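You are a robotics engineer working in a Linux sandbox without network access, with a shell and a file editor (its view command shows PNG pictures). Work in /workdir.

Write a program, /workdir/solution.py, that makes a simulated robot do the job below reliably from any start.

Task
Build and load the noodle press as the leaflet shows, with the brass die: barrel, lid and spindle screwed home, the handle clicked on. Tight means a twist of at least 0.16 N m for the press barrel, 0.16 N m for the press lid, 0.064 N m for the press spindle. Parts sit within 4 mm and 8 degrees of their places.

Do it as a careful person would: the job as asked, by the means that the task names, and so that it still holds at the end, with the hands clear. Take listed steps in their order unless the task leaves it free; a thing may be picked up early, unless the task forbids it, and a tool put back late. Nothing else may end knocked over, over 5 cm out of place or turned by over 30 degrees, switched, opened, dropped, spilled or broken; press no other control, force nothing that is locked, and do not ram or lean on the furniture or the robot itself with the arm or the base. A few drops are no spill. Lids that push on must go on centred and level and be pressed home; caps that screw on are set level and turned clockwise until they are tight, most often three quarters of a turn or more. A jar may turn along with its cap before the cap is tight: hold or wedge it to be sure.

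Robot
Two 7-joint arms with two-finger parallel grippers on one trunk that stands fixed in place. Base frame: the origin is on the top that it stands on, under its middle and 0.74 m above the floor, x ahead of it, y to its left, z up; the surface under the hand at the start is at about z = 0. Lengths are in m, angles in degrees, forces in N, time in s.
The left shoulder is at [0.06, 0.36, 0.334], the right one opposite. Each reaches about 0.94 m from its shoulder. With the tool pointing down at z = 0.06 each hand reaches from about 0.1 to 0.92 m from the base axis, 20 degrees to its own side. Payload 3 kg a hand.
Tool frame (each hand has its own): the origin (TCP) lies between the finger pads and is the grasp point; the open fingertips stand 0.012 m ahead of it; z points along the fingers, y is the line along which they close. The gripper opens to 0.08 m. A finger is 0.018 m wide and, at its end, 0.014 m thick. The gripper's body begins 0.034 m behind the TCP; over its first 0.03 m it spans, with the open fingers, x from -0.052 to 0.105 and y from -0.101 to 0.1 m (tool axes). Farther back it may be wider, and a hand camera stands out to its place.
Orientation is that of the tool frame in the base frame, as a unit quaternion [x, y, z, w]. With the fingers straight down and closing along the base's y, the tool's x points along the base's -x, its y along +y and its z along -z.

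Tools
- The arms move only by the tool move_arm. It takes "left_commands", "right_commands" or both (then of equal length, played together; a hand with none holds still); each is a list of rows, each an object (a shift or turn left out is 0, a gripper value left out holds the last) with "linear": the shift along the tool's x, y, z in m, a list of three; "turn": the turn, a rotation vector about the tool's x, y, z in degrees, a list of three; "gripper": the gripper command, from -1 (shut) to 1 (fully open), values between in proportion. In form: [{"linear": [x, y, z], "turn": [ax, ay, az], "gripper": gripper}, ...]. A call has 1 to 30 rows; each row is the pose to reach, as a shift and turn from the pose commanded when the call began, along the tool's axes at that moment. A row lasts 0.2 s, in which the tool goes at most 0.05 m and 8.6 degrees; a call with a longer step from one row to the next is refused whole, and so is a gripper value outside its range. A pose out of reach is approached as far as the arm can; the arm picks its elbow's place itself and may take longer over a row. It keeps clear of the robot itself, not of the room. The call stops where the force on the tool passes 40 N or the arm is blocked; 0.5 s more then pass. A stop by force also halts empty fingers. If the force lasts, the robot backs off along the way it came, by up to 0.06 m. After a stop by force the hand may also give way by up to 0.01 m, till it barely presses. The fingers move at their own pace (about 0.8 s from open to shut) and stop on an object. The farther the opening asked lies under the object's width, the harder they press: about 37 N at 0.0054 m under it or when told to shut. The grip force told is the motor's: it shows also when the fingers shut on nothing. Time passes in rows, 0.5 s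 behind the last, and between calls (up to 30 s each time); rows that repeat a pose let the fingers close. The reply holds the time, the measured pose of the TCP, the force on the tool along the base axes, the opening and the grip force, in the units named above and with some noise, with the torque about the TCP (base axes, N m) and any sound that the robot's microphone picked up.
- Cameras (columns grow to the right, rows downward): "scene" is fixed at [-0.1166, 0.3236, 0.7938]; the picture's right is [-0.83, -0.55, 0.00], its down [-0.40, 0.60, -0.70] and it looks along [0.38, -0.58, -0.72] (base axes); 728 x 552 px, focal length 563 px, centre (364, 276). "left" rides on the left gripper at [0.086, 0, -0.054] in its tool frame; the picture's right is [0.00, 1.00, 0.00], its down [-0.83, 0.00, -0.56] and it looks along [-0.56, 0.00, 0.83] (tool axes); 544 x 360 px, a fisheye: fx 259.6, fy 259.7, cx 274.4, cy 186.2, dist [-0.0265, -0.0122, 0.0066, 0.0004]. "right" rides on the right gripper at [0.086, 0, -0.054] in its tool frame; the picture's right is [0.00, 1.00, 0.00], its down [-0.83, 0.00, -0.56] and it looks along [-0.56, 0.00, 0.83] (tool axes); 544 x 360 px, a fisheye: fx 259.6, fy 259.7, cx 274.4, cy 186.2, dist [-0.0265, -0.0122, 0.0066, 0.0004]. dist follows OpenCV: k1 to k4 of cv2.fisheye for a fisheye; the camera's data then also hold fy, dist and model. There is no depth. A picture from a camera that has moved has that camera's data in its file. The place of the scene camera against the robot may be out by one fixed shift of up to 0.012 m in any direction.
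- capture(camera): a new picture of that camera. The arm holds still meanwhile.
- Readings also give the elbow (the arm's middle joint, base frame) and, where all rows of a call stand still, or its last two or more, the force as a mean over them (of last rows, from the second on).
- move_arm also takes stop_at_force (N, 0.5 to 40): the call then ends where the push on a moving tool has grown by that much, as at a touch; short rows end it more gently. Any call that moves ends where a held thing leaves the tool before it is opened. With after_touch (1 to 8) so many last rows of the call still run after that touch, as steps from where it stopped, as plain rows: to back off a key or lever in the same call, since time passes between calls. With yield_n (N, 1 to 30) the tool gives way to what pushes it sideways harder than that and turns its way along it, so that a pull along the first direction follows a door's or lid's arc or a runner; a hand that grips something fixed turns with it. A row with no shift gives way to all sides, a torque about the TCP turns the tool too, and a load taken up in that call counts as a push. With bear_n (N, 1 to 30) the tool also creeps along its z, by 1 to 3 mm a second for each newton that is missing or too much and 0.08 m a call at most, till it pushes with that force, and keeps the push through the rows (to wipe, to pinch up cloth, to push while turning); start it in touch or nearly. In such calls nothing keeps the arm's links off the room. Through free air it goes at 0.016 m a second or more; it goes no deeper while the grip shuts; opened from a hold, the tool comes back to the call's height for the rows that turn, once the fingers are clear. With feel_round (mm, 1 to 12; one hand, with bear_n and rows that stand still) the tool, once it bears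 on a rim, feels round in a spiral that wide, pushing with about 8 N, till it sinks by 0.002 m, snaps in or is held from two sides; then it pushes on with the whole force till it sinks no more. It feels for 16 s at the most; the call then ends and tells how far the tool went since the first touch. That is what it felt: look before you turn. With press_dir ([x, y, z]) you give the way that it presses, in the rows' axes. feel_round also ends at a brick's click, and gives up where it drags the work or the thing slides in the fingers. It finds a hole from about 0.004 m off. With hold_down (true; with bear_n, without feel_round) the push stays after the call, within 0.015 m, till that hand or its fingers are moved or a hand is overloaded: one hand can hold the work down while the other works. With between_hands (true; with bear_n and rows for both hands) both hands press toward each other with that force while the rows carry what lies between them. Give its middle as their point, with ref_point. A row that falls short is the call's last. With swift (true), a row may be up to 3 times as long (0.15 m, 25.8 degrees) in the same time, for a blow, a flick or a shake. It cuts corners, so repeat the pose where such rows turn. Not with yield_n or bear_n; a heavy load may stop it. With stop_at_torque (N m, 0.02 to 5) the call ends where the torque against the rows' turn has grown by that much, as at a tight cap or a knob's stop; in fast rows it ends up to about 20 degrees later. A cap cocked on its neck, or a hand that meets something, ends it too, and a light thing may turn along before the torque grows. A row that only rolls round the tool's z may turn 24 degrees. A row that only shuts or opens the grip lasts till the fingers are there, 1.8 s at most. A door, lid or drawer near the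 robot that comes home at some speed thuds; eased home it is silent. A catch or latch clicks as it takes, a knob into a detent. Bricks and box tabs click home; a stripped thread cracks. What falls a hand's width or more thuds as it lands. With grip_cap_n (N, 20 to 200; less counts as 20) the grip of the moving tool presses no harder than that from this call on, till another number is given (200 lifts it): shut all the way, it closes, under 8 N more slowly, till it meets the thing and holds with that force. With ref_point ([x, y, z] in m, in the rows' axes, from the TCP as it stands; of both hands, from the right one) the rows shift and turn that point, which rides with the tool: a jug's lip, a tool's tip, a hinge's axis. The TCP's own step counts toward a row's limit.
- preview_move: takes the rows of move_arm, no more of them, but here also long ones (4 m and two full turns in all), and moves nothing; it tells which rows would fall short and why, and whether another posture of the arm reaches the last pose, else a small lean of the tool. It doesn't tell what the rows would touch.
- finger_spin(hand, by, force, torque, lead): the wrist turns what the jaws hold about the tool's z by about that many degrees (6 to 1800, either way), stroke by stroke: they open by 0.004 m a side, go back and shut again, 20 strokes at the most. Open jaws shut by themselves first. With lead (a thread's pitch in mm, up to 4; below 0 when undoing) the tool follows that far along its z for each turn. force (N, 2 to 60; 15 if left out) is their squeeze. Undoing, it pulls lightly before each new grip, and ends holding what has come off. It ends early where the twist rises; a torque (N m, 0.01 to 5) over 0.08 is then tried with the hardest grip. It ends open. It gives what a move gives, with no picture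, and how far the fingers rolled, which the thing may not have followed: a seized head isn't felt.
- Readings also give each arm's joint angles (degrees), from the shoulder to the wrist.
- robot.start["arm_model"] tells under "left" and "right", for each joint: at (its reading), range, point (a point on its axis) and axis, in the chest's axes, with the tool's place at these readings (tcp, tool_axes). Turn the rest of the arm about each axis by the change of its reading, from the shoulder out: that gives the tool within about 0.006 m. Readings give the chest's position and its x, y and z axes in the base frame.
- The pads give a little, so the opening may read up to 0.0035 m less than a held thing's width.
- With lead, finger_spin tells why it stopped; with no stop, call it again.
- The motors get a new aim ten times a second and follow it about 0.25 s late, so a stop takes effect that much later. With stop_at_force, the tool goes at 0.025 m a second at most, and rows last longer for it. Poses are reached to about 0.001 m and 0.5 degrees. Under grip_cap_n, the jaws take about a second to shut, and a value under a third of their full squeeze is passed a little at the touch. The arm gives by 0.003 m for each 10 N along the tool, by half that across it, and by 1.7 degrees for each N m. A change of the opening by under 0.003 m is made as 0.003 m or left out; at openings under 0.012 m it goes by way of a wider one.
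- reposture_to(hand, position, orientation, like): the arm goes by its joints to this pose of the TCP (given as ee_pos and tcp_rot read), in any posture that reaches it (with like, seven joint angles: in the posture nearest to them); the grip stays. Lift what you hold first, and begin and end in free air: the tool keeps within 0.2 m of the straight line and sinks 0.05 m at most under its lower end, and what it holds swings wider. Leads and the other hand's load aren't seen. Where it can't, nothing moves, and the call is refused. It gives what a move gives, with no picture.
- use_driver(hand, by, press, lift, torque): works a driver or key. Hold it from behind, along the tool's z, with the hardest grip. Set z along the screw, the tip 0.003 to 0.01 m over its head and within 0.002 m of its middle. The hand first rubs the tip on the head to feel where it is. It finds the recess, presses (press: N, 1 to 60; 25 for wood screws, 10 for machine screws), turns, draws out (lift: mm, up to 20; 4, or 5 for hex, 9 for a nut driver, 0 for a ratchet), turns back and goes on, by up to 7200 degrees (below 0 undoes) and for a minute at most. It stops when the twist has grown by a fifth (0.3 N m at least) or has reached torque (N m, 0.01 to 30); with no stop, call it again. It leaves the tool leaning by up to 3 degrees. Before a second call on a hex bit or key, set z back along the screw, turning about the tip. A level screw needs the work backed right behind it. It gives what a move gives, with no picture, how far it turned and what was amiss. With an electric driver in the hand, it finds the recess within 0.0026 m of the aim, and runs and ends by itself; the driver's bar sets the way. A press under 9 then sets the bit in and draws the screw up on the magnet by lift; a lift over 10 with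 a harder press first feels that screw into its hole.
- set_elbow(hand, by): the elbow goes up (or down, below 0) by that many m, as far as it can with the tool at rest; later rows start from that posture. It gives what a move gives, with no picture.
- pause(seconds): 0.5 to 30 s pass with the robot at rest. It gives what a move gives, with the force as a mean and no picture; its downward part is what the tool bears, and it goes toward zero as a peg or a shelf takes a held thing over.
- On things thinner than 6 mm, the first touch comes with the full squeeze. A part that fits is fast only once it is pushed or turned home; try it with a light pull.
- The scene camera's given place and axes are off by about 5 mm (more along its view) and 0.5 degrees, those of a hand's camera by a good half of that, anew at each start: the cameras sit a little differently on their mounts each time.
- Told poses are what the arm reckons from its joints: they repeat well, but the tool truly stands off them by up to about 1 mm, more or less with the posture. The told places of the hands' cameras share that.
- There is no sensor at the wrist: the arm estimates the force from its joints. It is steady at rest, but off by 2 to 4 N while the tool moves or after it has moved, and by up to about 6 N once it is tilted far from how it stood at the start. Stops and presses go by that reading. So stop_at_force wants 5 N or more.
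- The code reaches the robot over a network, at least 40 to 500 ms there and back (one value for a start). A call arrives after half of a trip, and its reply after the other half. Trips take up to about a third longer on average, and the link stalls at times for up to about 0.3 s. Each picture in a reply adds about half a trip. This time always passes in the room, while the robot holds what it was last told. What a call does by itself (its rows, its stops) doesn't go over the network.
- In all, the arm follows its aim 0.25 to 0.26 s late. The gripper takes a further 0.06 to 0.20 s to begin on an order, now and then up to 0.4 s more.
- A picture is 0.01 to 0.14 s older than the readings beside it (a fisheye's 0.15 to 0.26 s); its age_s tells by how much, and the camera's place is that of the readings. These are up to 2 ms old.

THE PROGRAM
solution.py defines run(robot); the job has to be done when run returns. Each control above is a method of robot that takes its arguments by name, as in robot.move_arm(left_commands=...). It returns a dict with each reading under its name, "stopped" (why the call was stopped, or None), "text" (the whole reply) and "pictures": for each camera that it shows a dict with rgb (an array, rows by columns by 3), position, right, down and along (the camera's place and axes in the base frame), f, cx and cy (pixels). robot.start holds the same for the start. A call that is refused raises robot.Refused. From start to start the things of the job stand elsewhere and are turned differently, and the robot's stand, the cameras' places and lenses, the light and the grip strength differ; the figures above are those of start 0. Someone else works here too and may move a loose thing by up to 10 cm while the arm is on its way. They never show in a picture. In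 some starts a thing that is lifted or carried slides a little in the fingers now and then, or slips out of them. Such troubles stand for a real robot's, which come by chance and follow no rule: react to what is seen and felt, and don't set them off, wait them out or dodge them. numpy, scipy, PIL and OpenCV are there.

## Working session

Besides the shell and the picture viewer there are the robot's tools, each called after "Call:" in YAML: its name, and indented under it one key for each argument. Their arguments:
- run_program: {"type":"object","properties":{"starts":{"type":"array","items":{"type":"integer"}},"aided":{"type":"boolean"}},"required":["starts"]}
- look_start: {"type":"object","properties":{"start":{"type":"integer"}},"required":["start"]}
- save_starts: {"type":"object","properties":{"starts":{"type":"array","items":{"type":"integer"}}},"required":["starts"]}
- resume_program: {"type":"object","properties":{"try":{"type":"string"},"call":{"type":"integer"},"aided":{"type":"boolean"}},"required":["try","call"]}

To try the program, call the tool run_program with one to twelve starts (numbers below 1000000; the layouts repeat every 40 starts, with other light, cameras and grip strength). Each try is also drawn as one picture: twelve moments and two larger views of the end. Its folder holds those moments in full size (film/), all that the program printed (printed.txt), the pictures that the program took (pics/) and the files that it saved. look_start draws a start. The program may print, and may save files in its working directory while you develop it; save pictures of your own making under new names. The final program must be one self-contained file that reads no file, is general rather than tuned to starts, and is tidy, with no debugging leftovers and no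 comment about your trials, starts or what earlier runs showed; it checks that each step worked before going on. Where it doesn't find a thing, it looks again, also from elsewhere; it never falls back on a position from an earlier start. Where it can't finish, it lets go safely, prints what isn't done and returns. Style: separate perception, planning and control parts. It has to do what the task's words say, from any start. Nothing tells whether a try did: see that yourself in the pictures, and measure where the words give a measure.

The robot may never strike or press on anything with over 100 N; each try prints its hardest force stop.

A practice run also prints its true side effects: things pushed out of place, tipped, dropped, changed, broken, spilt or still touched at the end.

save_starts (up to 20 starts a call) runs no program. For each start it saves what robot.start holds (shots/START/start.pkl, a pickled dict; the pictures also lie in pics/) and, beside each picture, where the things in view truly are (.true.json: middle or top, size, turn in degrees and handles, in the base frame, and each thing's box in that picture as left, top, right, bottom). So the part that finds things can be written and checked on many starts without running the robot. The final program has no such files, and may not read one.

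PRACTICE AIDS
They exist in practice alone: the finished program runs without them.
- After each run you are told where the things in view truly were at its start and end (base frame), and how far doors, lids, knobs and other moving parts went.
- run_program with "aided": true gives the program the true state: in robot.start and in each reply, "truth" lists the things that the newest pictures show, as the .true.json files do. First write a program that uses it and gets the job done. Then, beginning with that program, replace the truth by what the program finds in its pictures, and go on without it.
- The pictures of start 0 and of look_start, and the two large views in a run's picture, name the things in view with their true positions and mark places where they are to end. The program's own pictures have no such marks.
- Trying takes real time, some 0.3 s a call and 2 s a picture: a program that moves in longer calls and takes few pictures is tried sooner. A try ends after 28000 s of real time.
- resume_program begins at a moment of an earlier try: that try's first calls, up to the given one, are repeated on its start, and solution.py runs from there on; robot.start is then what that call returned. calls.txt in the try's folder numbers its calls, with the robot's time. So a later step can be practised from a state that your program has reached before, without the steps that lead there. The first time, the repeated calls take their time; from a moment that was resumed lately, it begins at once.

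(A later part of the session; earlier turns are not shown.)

View /workdir/v/a.png

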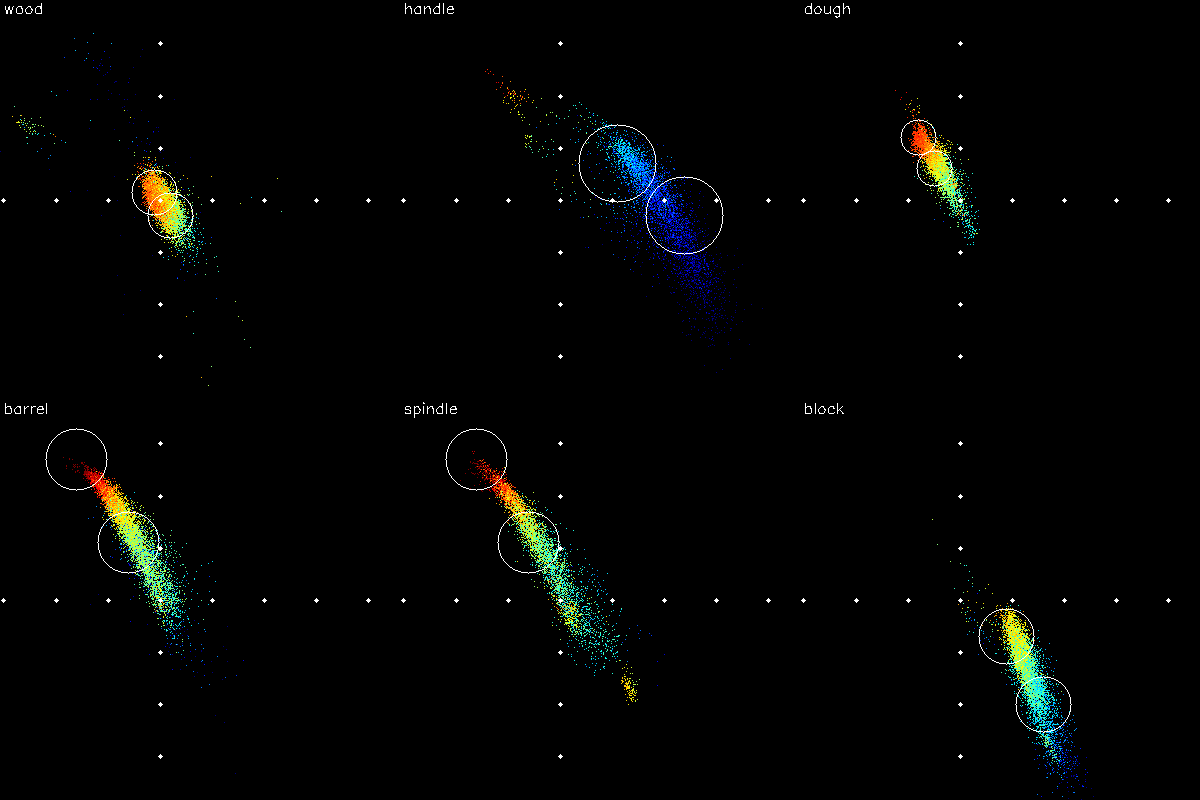

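```bash
cd /workdir; wc -l src/*.py dev/*.py; cat src/a_base.py
```

```text
   260 src/a_base.py
   245 src/b1_view.py
   225 src/b2_find.py
   398 src/c_plan.py
   235 src/d_control.py
   327 src/e_job.py
    74 dev/base0.py
    80 dev/collect1.py
    48 dev/env.py
    30 dev/fit0.py
    17 dev/kin.py
     9 dev/lay.py
   407 dev/lib.py
    15 dev/logs.py
    11 dev/p1.py
     9 dev/p2.py
    11 dev/p3.py
    49 dev/p4.py
    20 dev/p5.py
    13 dev/p6.py
    21 dev/q1.py
     6 dev/q2.py
     9 dev/q3.py
    20 dev/q4.py
    17 dev/q5.py
    28 dev/q6.py
    13 dev/q7.py
     9 dev/s1.py
    39 dev/s2.py
    32 dev/s3.py
     7 dev/s4.py
    12 dev/show.py
    26 dev/t1.py
    14 dev/t2.py
    21 dev/t3.py
    13 dev/t4.py
    24 dev/t5.py
    61 dev/trace.py
    26 dev/vt.py
  2881 total
"""Build and load the noodle press: die, barrel, dough, piston, lid, spindle, handle.

The file has five parts: geometry and shapes, perception (hand cameras only), planning,
control, and the job itself.  Lengths are in metres and angles in degrees.  A pose is a
4 x 4 matrix.  A part's pose has its origin in the middle of its underside and z along its axis.
"""
from copy import copy
from dataclasses import dataclass, replace
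from functools import cache

import cv2
import numpy as np
from scipy import ndimage
from scipy.optimize import least_squares
from scipy.spatial.transform import Rotation

# =============================================================================================
# Geometry and shapes
# =============================================================================================

X, Y, UP = np.eye(3)


def unit(v):
    return v / np.maximum(np.linalg.norm(v, axis=-1, keepdims=True), 1e-12)


def turn(axis, degrees):
    return Rotation.from_rotvec(np.radians(degrees) * np.asarray(axis, float)).as_matrix()


def frame(position=(0, 0, 0), axes=None):
    pose = np.eye(4)
    pose[:3, 3] = position
    if axes is not None:
        pose[:3, :3] = axes
    return pose


def shifted(pose, offset):
    moved = np.array(pose)
    moved[..., :3, 3] += offset
    return moved


def apply(pose, points):
    """Points of a frame (or of each of a stack of frames) in the frame's parent."""
    return np.asarray(points) @ np.swapaxes(pose[..., :3, :3], -1, -2) + (
        pose[:3, 3] if pose.ndim == 2 else pose[..., None, :3, 3])


def heading(v):
    return np.degrees(np.arctan2(v[..., 1], v[..., 0]))


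def level(degrees):
    """The horizontal unit vector with this heading."""
    return np.array([np.cos(np.radians(degrees)), np.sin(np.radians(degrees)), 0.0])


def wrap(degrees, period=360.0):
    return (degrees + period / 2) % period - period / 2


def tilt_of(pose):
    return float(np.degrees(np.arccos(np.clip(pose[2, 2], -1, 1))))


def angle_between(a, b):
    return float(np.degrees(Rotation.from_matrix(a[:3, :3].T @ b[:3, :3]).magnitude()))


def distance(a, b):
    return float(np.linalg.norm(a[:3, 3] - b[:3, 3]))


def hand_axes(yaw, lean=0.0):
    """Fingers down, camera looking toward `yaw`; `lean` swings the fingertips that way too."""
    return turn(UP, yaw) @ turn(Y, -lean) @ np.diag([-1.0, 1.0, -1.0])


@dataclass(frozen=True)
class Cone:
    """A solid of revolution between two points, with a radius at each."""
    start: tuple
    end: tuple
    start_radius: float
    end_radius: float

    def placed(self, pose):
        return Cone(tuple(apply(pose, self.start)), tuple(apply(pose, self.end)),
                    self.start_radius, self.end_radius)

    def clearance(self, points):
        """Roughly the signed distance of points from the surface."""
        span = np.subtract(self.end, self.start)
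        length = np.linalg.norm(span)
        offset = points - self.start
        along = offset @ (span / length)
        across = np.sqrt(np.maximum(np.einsum("...i,...i", offset, offset) - along ** 2, 0))
        radius = np.interp(along, (0, length), (self.start_radius, self.end_radius))
        side, face = across - radius, np.abs(along - length / 2) - length / 2
        outside = np.hypot(np.maximum(side, 0), np.maximum(face, 0))
        return outside + np.minimum(np.maximum(side, face), 0)

    def cross_axes(self):
        axis = unit(np.subtract(self.end, self.start))
        first = unit(np.cross(axis, UP if abs(axis[2]) < 0.9 else X))
        return axis, first, np.cross(axis, first)

    def surface(self, rings=3, around=12):
        _, first, second = self.cross_axes()
        t = np.linspace(0, 1, rings)[:, None, None]
        phi = np.linspace(0, 2 * np.pi, around, endpoint=False)[None, :, None]
        middle = (1 - t) * np.array(self.start) + t * np.array(self.end)
        radius = (1 - t) * self.start_radius + t * self.end_radius
        return (middle + radius * (np.cos(phi) * first + np.sin(phi) * second)).reshape(-1, 3)


def drum(radius, bottom, top, top_radius=None, at=(0, 0)):
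    return Cone((*at, bottom), (*at, top), radius, top_radius or radius)


def ring(radius, height, at=(0, 0)):
    """A circle, from its radius and height in millimetres."""
    return drum(radius / 1000, height / 1000 - 0.0001, height / 1000, at=at)


def lathe(*profile):
    """The cones of a turned part, from its profile: pairs of radius and height in millimetres."""
    return tuple(drum(r0 / 1000, z0 / 1000, z1 / 1000, r1 / 1000)
                 for (r0, z0), (r1, z1) in zip(profile, profile[1:]) if z1 > z0)


LEGS = (0, 120, 240)


def stand_legs():
    cones = []
    for leg in LEGS:
        hip, knee, ankle = (tuple(r * level(leg) + z * UP)
                            for r, z in ((0.036, 0.056), (0.058, 0.049), (0.071, 0.004)))
        cones += [Cone(hip, knee, 0.007, 0.007), Cone(knee, ankle, 0.007, 0.007),
                  drum(0.017, 0, 0.005, at=0.078 * level(leg)[:2])]
    return tuple(cones)


def handle_grips():
    cones = []
    for way in (1, -1):
        root, swell, end = ((way * x, 0, 0.0125) for x in (0.012, 0.067, 0.074))
        cones += [Cone(root, swell, 0.007, 0.011), Cone(swell, end, 0.011, 0.0075)]
    return tuple(cones)


def hexagonal(radius, bottom, top):
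    """The edges of a hexagonal prism, as thin rods; two of its corners lie on the x axis."""
    corners = [[tuple(radius * level(angle) + height * UP) for angle in range(0, 420, 60)]
               for height in (bottom, top)]
    pairs = [pair for row in corners for pair in zip(row, row[1:])] + list(zip(*corners))[:6]
    return tuple(Cone(a, b, 0.0001, 0.0001) for a, b in pairs)


@dataclass(frozen=True)
class Kind:
    """What is known beforehand of a kind of thing."""
    colour: str
    solids: tuple         # a few cones that enclose it
    edges: tuple = ()     # the cones whose rims and flanks show in a picture, if not its solids
    plain: tuple = ()     # the cones that show its colour, if not its solids
    core: tuple = ()      # cones that hide what is behind them, but have no edges of their own
    rests: tuple = (0,)   # the angles about its x axis at which it can rest, the likeliest first
    period: int = 0       # the turn about its axis after which it looks the same; 0 if it is round

    @property
    def height(self):
        return max(cone.end[2] for cone in self.solids)


KINDS = {
    "stand": Kind(
        "red", lathe((40, 55), (40, 63), (26, 63), (26, 72)) + stand_legs(),
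        edges=(*lathe((39.7, 54.7), (39.7, 62.7)), ring(25.8, 72.2),
               *(ring(3.8, 7.5, 0.086 * level(leg)[:2]) for leg in LEGS)),
        plain=stand_legs(), period=120),
    "saucer": Kind("steel", lathe((40, 0), (50, 13)), edges=(ring(50, 13),)),
    "block": Kind("beech", lathe((35, 0), (35, 30))),
    "die": Kind(
        "brass", lathe((22, 0), (22, 14)), edges=lathe((21, 0), (22, 1), (22, 13), (21, 14)),
        plain=lathe((9, 10), (9, 14)), rests=(0, 90)),
    "barrel": Kind(
        "steel", lathe((29, 0), (29, 19), (25.5, 19), (25.5, 92)),
        edges=(*lathe((29, 0), (29, 19), (25.6, 19), (25.6, 91), (24.6, 92)),
               ring(22.8, 92), ring(26, 0.1)),
        rests=(92.7, 0, 180)),
    "dough": Kind("cream", lathe((20, 0), (20, 60)), edges=lathe((20, 0.5), (20, 58.5)),
                  rests=(0, 90)),
    "piston": Kind(
        "blue", lathe((22, 0), (22, 24)),
        edges=lathe((19.8, 0), (21.8, 2), (21.8, 23), (20.8, 24)), rests=(0, 90)),
    "lid": Kind(
        "red", lathe((29, 0), (29, 27), (12, 27), (12, 37)),
        edges=(*lathe((28, 0), (29, 1), (29, 25.5), (27, 27.5), (12, 27.5), (12, 37)),
               ring(5.9, 37), ring(26, 0.1)),
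        rests=(0, 90, 180)),
    "spindle": Kind(
        "steel", lathe((6, 0), (6, 72), (10.5, 72), (10.5, 86), (5, 86), (5, 100)),
        edges=(*lathe((5.8, 0), (5.8, 72)), *hexagonal(0.0115, 0.072, 0.086),
               *lathe((5, 86), (5, 99), (4, 100))),
        plain=lathe((6, 40), (6, 84), (10, 84), (10, 86), (5, 86), (5, 100)),
        core=lathe((10.3, 72.5), (10.3, 85.5)), rests=(86.7,), period=60),
    "handle": Kind(
        "walnut", lathe((13, 0), (13, 23)) + handle_grips(),
        edges=(*lathe((13, 0), (13, 21), (11, 23)), ring(5.5, 0.1), *handle_grips()),
        plain=handle_grips(), rests=(0, 90, 180), period=180),
}


def box_points(xs, ys, zs):
    return np.stack(np.meshgrid(xs, ys, zs), -1).reshape(-1, 3)


FINGERTIP = 0.012


def finger_bodies(opening):
    """The corners of the convex pieces of both fingers, in the tool's frame."""
    pad = box_points((-0.009, 0.009), (0.0, 0.014), (FINGERTIP, -0.008))
    shank = np.vstack([box_points((-0.010, 0.010), (0.003, 0.017), (-0.004,)),
                       box_points((-0.011, 0.011), (0.014, 0.028), (-0.016, -0.034))])
    return [(body + opening / 2 * Y) * (1, side, 1) for body in (pad, shank) for side in (1, -1)]


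def cones_of(name, pose):
    return [cone.placed(pose) for cone in KINDS[name].solids]


@cache
def surface_of(name):
    return np.vstack([cone.surface(around=24) for cone in KINDS[name].solids])


def middle_of(name, pose):
    return apply(pose, KINDS[name].height / 2 * UP)


def on_table(name, axes, place):
    """The pose of a thing with these axes that touches the table with its middle over `place`."""
    pose = frame(axes=axes)
    lowest = apply(pose, surface_of(name))[:, 2].min()
    return shifted(pose, (*(place[:2] - middle_of(name, pose)[:2]), -lowest))


def resting(name, rest, yaw=0.0, place=(0.0, 0.0)):
    return on_table(name, turn(UP, yaw) @ turn(X, rest), place)


class Trouble(Exception):
    """A step did not work out; the message says how."""
```

```bash
cd /workdir; cat src/b1_view.py src/b2_find.py
```

```text
# =============================================================================================
# Perception
# =============================================================================================

# A colour is a stretch of the plane (log red/green, log blue/green), measured from the colour of
# the table's wood, which takes out the camera's colour cast: its two ends and its half width.
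COLOURS = {
    "wood": ((-0.01, 0.015), (0.02, -0.03), 0.045),
    "red": ((0.40, 0.18), (1.20, 0.05), 0.20),
    "blue": ((-0.28, 0.45), (-0.65, 0.80), 0.16),
    "brass": ((0.12, -0.38), (0.18, -0.95), 0.13),
    "steel": ((-0.06, 0.11), (-0.16, 0.27), 0.06),
    "cream": ((-0.05, 0.06), (-0.08, 0.12), 0.035),
    "walnut": ((0.11, 0.07), (0.24, -0.03), 0.075),
    "beech": ((0.09, -0.07), (0.16, -0.20), 0.055),
}


class Eye:
    """What has been learnt about one hand camera: its true mounting, and its colour cast."""

    def __init__(self):
        self.mount = np.eye(4)
        self.wood = np.zeros(2, np.float32)


class View:
    """One picture of a hand camera."""

    def __init__(self, picture, eye, tool, gap):
        axes = np.stack([picture["right"], picture["down"], picture["along"]], axis=1)
        self.told = frame(picture["position"], Rotation.from_matrix(axes).as_matrix())
        self.eye, self.tool, self.gap = eye, tool, gap
        self.focal = np.array([picture["f"], picture["fy"]])
        self.centre = np.array([picture["cx"], picture["cy"]])
        self.lens = np.append(picture["dist"][::-1], 1.0)
        rgb = cv2.GaussianBlur(picture["rgb"].astype(np.float32), (0, 0), 0.7)
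        self.chroma = np.log((rgb[..., ::2] + 6) / (rgb[..., 1:2] + 6))
        tone = np.log(rgb + 25)
        self.tone = np.dstack([tone.mean(axis=2), 2.5 * (tone[..., ::2] - tone[..., 1:2])])
        self.free = self.unobstructed()

    @property
    def camera(self):
        return self.told @ self.eye.mount

    def project(self, points, camera=None):
        camera = self.camera if camera is None else camera
        local = (points - camera[:3, 3]) @ camera[:3, :3]
        off_axis = np.hypot(local[..., :1], local[..., 1:2]) + 1e-12
        angle = np.minimum(np.arctan2(off_axis, local[..., 2:]), 1.5)
        bent = angle * np.polyval(self.lens, angle ** 2)
        return self.centre + self.focal * bent * local[..., :2] / off_axis

    def cover(self, clouds, spare=0):
        """A mask of the pixels that convex bodies, given as clouds of points, take up."""
        mask = np.zeros(self.chroma.shape[:2], np.uint8)
        for cloud in clouds:
            hull = cv2.convexHull(self.project(cloud).round().astype(np.int32))
            cv2.fillConvexPoly(mask, hull, 1)
        return cv2.dilate(mask, np.ones((2 * spare + 1,) * 2, np.uint8))

    def unobstructed(self):
        """1 where the picture shows the room, 0 where it shows the hand or the lens's rim."""
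        rows, columns = np.indices(self.chroma.shape[:2])
        inside = np.hypot(columns - self.centre[0], rows - self.centre[1]) < 0.99 * self.focal[0]
        bodies = [apply(self.tool, body) for body in finger_bodies(self.gap)]
        bodies += [apply(self.tool, box_points((-0.02, 0.021), (y, y + 0.02), (-0.033, -0.05)))
                   for y in np.arange(-0.1, 0.09, 0.02)]
        return (inside & (self.cover(bodies, spare=3) == 0)).astype(np.float32)

    def likeness(self, chroma, colour):
        """From 0 to 1, how well these chroma values suit the named colour."""
        start, end, width = (np.array(value, np.float32) for value in COLOURS[colour])
        offset, span = chroma - self.eye.wood - start, end - start
        along = np.clip(offset @ span / (span @ span), 0, 1)
        miss = np.linalg.norm(offset - along[..., None] * span, axis=-1)
        return np.clip(2 - 1.5 * miss / width, 0, 1)


def sample(image, pixels):
    """The image's values at an array of pixel positions; 0 outside it."""
    grid = pixels.reshape(-1, pixels.shape[-2], 2).astype(np.float32)
    return cv2.remap(image, grid, None, cv2.INTER_LINEAR).reshape(pixels.shape[:-1] + image.shape[2:])


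def outline(cones, viewpoint):
    """Points on the rims and flanks of cones as seen from a viewpoint, and the way they run."""
    points, tangents, rims = [], [], set()
    for cone in cones:
        axis, first, second = cone.cross_axes()
        start, end = np.array(cone.start), np.array(cone.end)
        for middle, radius in ((cone.start, cone.start_radius), (cone.end, cone.end_radius)):
            if radius < 0.001 or (middle, radius) in rims:
                continue
            rims.add((middle, radius))
            phi = np.linspace(0, 2 * np.pi, max(12, int(radius * 2000)), endpoint=False)[:, None]
            spokes = np.cos(phi) * first + np.sin(phi) * second
            points.append(middle + radius * spokes)
            tangents.append(np.cross(axis, spokes))
        length, along = np.linalg.norm(end - start), (viewpoint - start) @ axis
        outward = viewpoint - start - along * axis
        radius = cone.start_radius + (cone.end_radius - cone.start_radius) * along / length
        if length > 0.005 and np.linalg.norm(outward) > abs(radius):
            spread = np.degrees(np.arccos(radius / np.linalg.norm(outward)))
            shares = np.linspace(0, 1, int(length / 0.003) + 2)[1:-1, None]
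            for spoke in (turn(axis, way * spread) @ unit(outward) for way in (1, -1)):
                foot, head = start + cone.start_radius * spoke, end + cone.end_radius * spoke
                points.append(foot + shares * (head - foot))
                tangents.append(np.tile(unit(head - foot), (len(shares), 1)))
    return np.vstack(points), np.vstack(tangents)


def in_sight(points, viewpoint, cones):
    """Which points no cone hides from the viewpoint."""
    reach = np.array([0.3, 1, 2, 3.5, 5, 7, 10, 14, 19, 25, 32, 40, 50, 62, 76, 92]) / 1000
    rays = points[:, None] + reach[:, None] * unit(viewpoint - points)[:, None]
    return np.all([cone.clearance(rays).min(axis=1) > -0.0002 for cone in cones], axis=0)


class Edges:
    """The edges that a view shows near the outline of a thing at a supposed pose."""

    def __init__(self, view, name, pose, reach, others=()):
        self.view, kind = view, KINDS[name]
        viewpoint = apply(np.linalg.inv(pose), view.camera[:3, 3])
        points, tangents = outline(kind.edges or kind.solids, viewpoint)
        pixels = view.project(apply(pose, points))
        along = unit(view.project(apply(pose, points + 1e-4 * tangents)) - pixels)
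        solids = [cone.placed(pose) for cone in (kind.edges or kind.solids) + kind.core] + [*others]
        seen = in_sight(apply(pose, points), view.camera[:3, 3], solids)
        seen &= sample(view.free, pixels) > 0.99
        self.points, self.pixels, along = points[seen], pixels[seen], along[seen]
        self.normals = along[:, ::-1] * (1, -1)
        self.offsets = self.weights = np.zeros((0, 5))
        if seen.any():
            self.search(along, reach, kind.colour)

    def search(self, along, reach, colour):
        """Note the strongest steps across the outline that have the thing's colour on a side."""
        steps = np.arange(-np.ceil(reach) - 3, np.ceil(reach) + 3.1, 0.5)
        lines = self.pixels[:, None] + steps[:, None] * self.normals[:, None]
        strips = lines + np.array([-1.5, 0, 1.5])[:, None, None, None] * along[:, None]
        tone = sample(self.view.tone, strips).mean(axis=0)
        chroma = sample(self.view.chroma, strips).mean(axis=0)
        own = self.view.likeness(chroma, colour)
        if colour == "walnut":
            own = np.maximum(own, self.view.likeness(chroma, "steel"))
        free = sample(self.view.free, lines)
        slope = np.linalg.norm(tone[:, 4:] - tone[:, :-4], axis=-1)
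        before, peak, after = slope[:, 2:-4], slope[:, 3:-3], slope[:, 4:-2]
        weights = peak ** 2 / (peak ** 2 + 0.09 ** 2) * ((peak > before) & (peak >= after))
        weights *= (0.15 + 0.85 * np.maximum(own[:, 10:], own[:, :-10])) * free[:, 5:-5]
        offsets = steps[5:-5] + 0.25 * (before - after) / np.minimum(before - 2 * peak + after, -1e-9)
        best = np.argsort(-weights, axis=1)[:, :5]
        self.offsets = np.take_along_axis(offsets, best, 1)
        self.weights = np.take_along_axis(weights, best, 1)

    def shifts(self, pose, mount=None):
        """How far each outline point moves across the outline if the thing is at `pose`."""
        camera = None if mount is None else self.view.told @ mount
        return np.sum((self.view.project(apply(pose, self.points), camera) - self.pixels)
                      * self.normals, axis=1)


def align(edges, shifts_at, count, search, reluctance=0.03):
    """The `count` unknowns, each about -1 to 1, that lay the outlines onto the edges.

    With `search`, all their combinations are tried first; then the nearest edges pull.
    Returns the unknowns and the share of the outline that lies on an edge.
    """
    offsets = np.vstack([each.offsets for each in edges])
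    weights = np.vstack([each.weights for each in edges])
    values = np.zeros(count)
    if len(offsets) < 12:
        return values, 0.0
    slopes = np.stack([shifts_at(0.01 * way) - shifts_at(values) for way in np.eye(count)], 1) * 100
    blur = 2.0
    if search:
        ticks = np.linspace(-1, 1, int(min(3000 ** (1 / count), 25)) | 1)
        trials = np.stack(np.meshgrid(*[ticks] * count), -1).reshape(-1, count)
        blur = max(1.0, 0.6 * (ticks[1] - ticks[0]) * np.median(np.linalg.norm(slopes, axis=1)))
        bins = np.arange(-40, 41) * blur / 2
        pull = np.max(weights[..., None] * np.exp(-0.5 * ((offsets[..., None] - bins) / blur) ** 2), 1)
        index = np.clip(np.rint(trials @ slopes.T * 2 / blur).astype(int) + 40, 0, 80)
        scores = pull[np.arange(len(pull)), index].mean(axis=1)
        values = trials[np.argmax(scores * (1 - reluctance * np.linalg.norm(trials, axis=1)))]
    rows = np.arange(len(offsets))
    for width in np.geomspace(blur, 0.8, 7):
        misses = offsets - shifts_at(values)[:, None]
        pulls = weights * np.exp(-0.5 * (misses / width) ** 2)
        best = np.argmax(pulls, axis=1)
        weighted = slopes.T * pulls[rows, best]
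        values = values + np.linalg.solve(weighted @ slopes + 4 * np.eye(count),
                                          weighted @ misses[rows, best] - 4 * values)
    misses = offsets - shifts_at(values)[:, None]
    return values, float(np.max(weights * np.exp(-0.5 * (misses / 1.2) ** 2), axis=1).mean())


def refine(name, pose, views, shifts, turns=(), pivot=None, others=()):
    """Fit a thing's outline to views.  Returns its pose and the share of the outline found.

    It may move by up to each of the vectors `shifts`, and turn about `pivot` by up to each of
    the rotation vectors `turns`.
    """
    shifts, turns = np.reshape(shifts, (-1, 3)), np.reshape(turns, (-1, 3))
    pivot = pose[:3, 3] if pivot is None else pivot
    sweep = np.linalg.norm(shifts) + 0.001 * np.linalg.norm(turns)
    support = 0.0
    for scale in (1.0, 0.3):
        def placed(values, start=pose):
            shift, rotation = np.split(scale * values, [len(shifts)])
            return frame(pivot + shift @ shifts, turn(rotation @ turns, 1)) @ frame(-pivot) @ start

        reaches = [scale * sweep * view.focal[0] / distance(view.camera, pose) for view in views]
        edges = [Edges(view, name, pose, 2 + min(reach, 30), others)
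                 for view, reach in zip(views, reaches)]
        values, support = align(
            edges, lambda values: np.concatenate([each.shifts(placed(values)) for each in edges]),
            len(shifts) + len(turns), search=True)
        pose = placed(values)
    return pose, support


def calibrate(eye, stand, views):
    """Find a camera's true mounting from its views of the stand.  Returns the stand's pose."""
    poses = [refine("stand", stand, [view], 0.008 * view.camera[:3, :3].T)[0] for view in views]
    support = 0.0
    for _ in range(3):
        def unknowns(values, mount=eye.mount, pose=stand):
            return (mount @ frame(0.004 * values[:3], turn(values[3:6], 0.6)),
                    shifted(pose, (*0.01 * values[6:8], 0.001 * values[8]))
                    @ frame(axes=turn(UP, 2 * values[9])))

        def shifts_at(values):
            mount, pose = unknowns(values)
            return np.concatenate([each.shifts(pose, mount) for each in edges])

        edges = [Edges(view, "stand", pose, 3) for view, pose in zip(views, poses)]
        start = least_squares(lambda values: np.append(shifts_at(values), 2 * values), np.zeros(10)).x
        values, support = align(edges, lambda values: shifts_at(start + values), 10, search=False)
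        eye.mount, stand = unknowns(start + values)
        poses = [stand] * len(views)
    return stand, support


def bodies(cones):
    return [cone.surface(rings=2, around=20) for cone in cones]


def likeness_of(name, pose, views, others):
    """How much of a thing's silhouette has its colour, and how much of a band around it is wood."""
    kind, inside, around = KINDS[name], [], []
    for view in views:
        shape = view.cover(bodies(cones_of(name, pose)))
        width = int(3 + 0.004 * view.focal[0] / distance(view.camera, pose))
        band = cv2.dilate(shape, np.ones((2 * width + 1,) * 2, np.uint8))
        band -= cv2.dilate(shape, np.ones((5, 5), np.uint8))
        core = view.cover(bodies(cone.placed(pose) for cone in kind.plain or kind.solids))
        core = cv2.erode(core, np.ones((3, 3), np.uint8))
        usable = view.free > 0
        inside.append(view.likeness(view.chroma[usable & (core > 0)], kind.colour))
        band = usable & (band > 0)
        around.append(np.maximum(view.likeness(view.chroma[band], "wood"),
                                 view.cover(bodies(others), spare=2)[band]))
    inside, around = np.concatenate(inside), np.concatenate(around)
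    return inside.sum() / (len(inside) + 10), (around.sum() + 10) / (len(around) + 20)


class Chart:
    """Views laid out on level planes over the table, so that they can be searched like maps."""

    CELL = 0.003

    def __init__(self, views, middle=(0.39, 0.0), half=(0.35, 0.75)):
        self.views = views
        self.corner = np.subtract(middle[:2], half)
        cells = np.indices(np.rint(2 * np.array(half) / self.CELL).astype(int) + 1)
        self.places = self.corner + self.CELL * np.moveaxis(cells, 0, -1)

    def layers(self, colour, height, hidden):
        """For each view: where it sees the colour at this height, where it sees at all, and
        how steeply it looks down."""
        points = np.dstack([self.places, np.full(self.places.shape[:2], height)])
        for view in self.views:
            pixels = view.project(points)
            seen = sample(view.free * (1 - view.cover(bodies(hidden), spare=2)), pixels)
            yield (view.likeness(sample(view.chroma, pixels), colour), seen,
                   unit(view.camera[:3, 3] - points)[..., 2])

    def sections(self, name, pose, heights):
        """The signed distance from a thing's solids, on small level grids around the origin."""
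        ticks = np.arange(-38, 39) * self.CELL
        points = np.stack(np.meshgrid(ticks, ticks, heights, indexing="ij"), -1)
        return np.min([cone.clearance(points) for cone in cones_of(name, pose)], axis=0)

    def candidates(self, name, rest, hidden, count=3):
        """The likeliest poses of a thing that rests on the table at the angle `rest`."""
        kind, pose = KINDS[name], resting(name, rest)
        heights = np.arange(0.001, 0.1, 0.003)
        sections = self.sections(name, pose, heights)
        areas = np.sum(sections < 0, axis=(0, 1))
        height = heights[areas > 0.93 * areas.max()][-1]
        total = weight = 0
        for like, seen, steep in self.layers(kind.colour, height, hidden):
            total, weight = total + like * seen * steep ** 8, weight + seen * steep ** 8
        known = np.minimum(weight / 0.02, 1).astype(np.float32)
        like = (total / (weight + 1e-6) * known).astype(np.float32)
        yaws = np.arange(0, (kind.period or 1) if rest % 180 == 0 else 180, 10)
        scores = []
        for yaw in yaws:
            plan = ndimage.rotate(sections.min(axis=2), yaw, reshape=False, order=1, cval=1.0)
            masks = [mask / mask.sum() for mask in (plan < 0, np.abs(plan - 0.009) < 0.005)]
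            inside, around = (cv2.filter2D(like, -1, mask) / (cv2.filter2D(known, -1, mask) + 0.1)
                              for mask in masks)
            scores.append(inside - around)
        best, score = np.argmax(scores, axis=0), np.max(scores, axis=0)
        peaks = np.argwhere((score == ndimage.maximum_filter(score, 13))
                            & (score > max(0.15, 0.6 * score.max())))
        peaks = sorted(map(tuple, peaks), key=lambda cell: -score[cell])[:count]
        return [resting(name, rest, yaws[best[cell]] + flip, self.places[cell])
                for cell in peaks for flip in ((0,) if rest % 180 == 0 else (0, 180))]


class Clutter:
    """Whatever else stands on the table, as the distance from it.

    Its footprint is where no view sees wood.  It is taken to be no taller than it is wide, and to
    slope away from the robot as a propped-up leaflet does.
    """

    CELL = 0.006
    TALLEST = 0.28

    def __init__(self, chart, known):
        wood = sightings = 0
        for like, seen, _ in chart.layers("wood", 0.0, known):
            wood = np.maximum(wood, ndimage.uniform_filter(like * seen, 3))
            sightings = sightings + seen
        footprint = ndimage.binary_opening((wood < 0.5) & (sightings > 0.9), np.ones((3, 3)))
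        footprint = ndimage.binary_closing(footprint, np.ones((3, 3)))[::2, ::2]
        labels, _ = ndimage.label(footprint)
        widths = np.sqrt(np.bincount(labels.ravel()))[labels] * self.CELL
        depths = np.zeros(footprint.shape)
        for row in range(1, len(depths)):
            depths[row] = (depths[row - 1] + self.CELL) * footprint[row]
        slope = 1.8 * ndimage.maximum_filter1d(depths, 9, axis=1)
        self.heights = np.minimum(np.minimum(slope, widths), self.TALLEST) * footprint
        levels = np.arange(0, self.TALLEST + 0.08, self.CELL)
        self.field = ndimage.distance_transform_edt(levels >= self.heights[..., None]) * self.CELL
        self.corner = np.append(chart.corner, 0.0)
        self.wood = ndimage.uniform_filter(wood, 9)[::2, ::2]

    def bare(self, points):
        """Which of these points lie over wood that was in plain sight."""
        cells = ((points - self.corner) / self.CELL)[:, :2].T
        return ndimage.map_coordinates(self.wood, cells, order=0) > 0.7

    def clearance(self, points):
        cells = np.moveaxis((points - self.corner) / self.CELL, -1, 0)
        return ndimage.map_coordinates(self.field, cells, order=1, mode="nearest") - self.CELL / 2


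@dataclass
class Sighting:
    """A pose, and the shares of: the outline that lies on edges, the silhouette that has the right
    colour, and the band around it that shows only the table."""
    pose: np.ndarray
    support: float = 0.0
    fill: float = 1.0
    free: float = 1.0
    odds: float = 1.0

    @property
    def score(self):
        return self.odds * self.support * self.fill * self.free ** 2


CARRIERS = {"dough": ("saucer", 0.004), "spindle": ("block", 0.006)}


def wood_tone(views):
    """The chroma that most of the table has in these views."""
    points = box_points(np.linspace(0.15, 0.5, 30), np.linspace(-0.6, 0.5, 80), (0,))
    pixels = [view.project(points) for view in views]
    return np.median(np.vstack([sample(view.chroma, each)[sample(view.free, each) > 0.99]
                                for view, each in zip(views, pixels)]), axis=0)


class Finder:
    """Finds the things of the job in views, given what the scene already holds."""

    def __init__(self, scene):
        self.scene = scene

    def others(self, name, near=None):
        """The solids of the other things, or only of those that stand near a place."""
        cones = self.scene.cones(other for other in self.scene.things if other != name)
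        return [cone for cone in cones
                if near is None or np.linalg.norm((cone.start - near)[:2]) < 0.15]

    def settle(self, name, pose, views, reach=0.008):
        """Fit a thing that rests near `pose`, sliding and turning it where it lies."""
        middle = middle_of(name, pose)
        views = sorted((view for view in views if sample(view.free, view.project(middle[None]))[0]),
                       key=lambda view: np.linalg.norm(view.camera[:3, 3] - middle))[:4]
        if not views:
            return Sighting(pose)
        swing = 9 if abs(pose[2, 2]) < 0.9 or KINDS[name].period else 0
        swing = 30 if name == "spindle" and pose[2, 2] > 0.9 else swing
        pose, support = refine(name, pose, views, [reach * X, reach * Y], [swing * UP] * (swing > 0),
                               middle, self.others(name, middle))
        return Sighting(pose, support, *likeness_of(name, pose, views, self.others(name)))

    def find(self, name, chart, expected=None):
        """The best sighting of a thing anywhere on the chart, however it lies."""
        kind = KINDS[name]
        hidden = self.scene.cones(other for other in self.scene.things
                                  if other != name and KINDS[other].colour == kind.colour)
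        guesses = [(pose, 1.0 if rest == kind.rests[0] else 0.85)
                   for rest in kind.rests for pose in chart.candidates(name, rest, hidden)]
        carrier, height = CARRIERS.get(name, (None, 0))
        if carrier in self.scene.things:
            seat = frame(self.scene.things[carrier][:3, 3] + height * UP)
            guesses = [(shifted(pose, height * UP * (distance(pose, seat) < 0.05)), odds)
                       for pose, odds in guesses] + [(seat, 1.1)]
        if expected is not None:
            guesses.append((expected, 1.1))
        sightings = [replace(self.settle(name, pose, chart.views), odds=odds) for pose, odds in guesses]
        best = max(sightings, key=lambda sighting: sighting.score, default=Sighting(np.eye(4)))
        again = replace(self.settle(name, best.pose, chart.views, 0.004), odds=best.odds)
        return max(best, again, key=lambda sighting: sighting.score)

    def gripped(self, name, pose, view):
        """Fit a part that the fingers have just closed on; it still rests where it did."""
        across = unit(np.cross(view.tool[:3, 1], UP))
        return Sighting(*refine(name, pose, [view], [0.003 * across],
                                others=self.others(name, pose[:3, 3])))

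    def slide(self, name, in_hand, before, now):
        """How a part has slid and swung between the pads from one view to a later one.

        Returns the move, in the tool's frame.
        """
        def move(values):
            return frame((0.01 * values[0], 0, 0.01 * values[1]), turn(Y, 14 * values[2]))

        def shifts_at(values):
            return edges.shifts(before.tool @ move(values) @ in_hand)

        later = copy(before)
        later.tone, later.chroma = now.tone, now.chroma
        earlier, edges = (Edges(view, name, before.tool @ in_hand, reach)
                          for view, reach in ((before, 2.5), (later, 30)))
        edges.offsets -= earlier.offsets[:, :1]
        edges.weights *= np.sqrt(earlier.weights[:, :1])
        values, support = align([edges], shifts_at, 3, search=True, reluctance=0.15)
        return Sighting(move(values), support)

    def hanging(self, name, pose, view):
        """Fit a long part whose height in the fingers is known: where it hangs, and how."""
        x, y, _, tcp = view.tool[:3].T
        return Sighting(*refine(name, pose, [view], [0.003 * unit(np.cross(y, UP))], [6 * y], tcp))

    def on_press(self, name, pose, view):
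        """Fit the height of a part that sits on the press."""
        below = self.scene.cones(other for other in self.scene.press if other != name)
        pose, support = refine(name, pose, [view], [0.008 * UP], others=below)
        return Sighting(pose, support)
```

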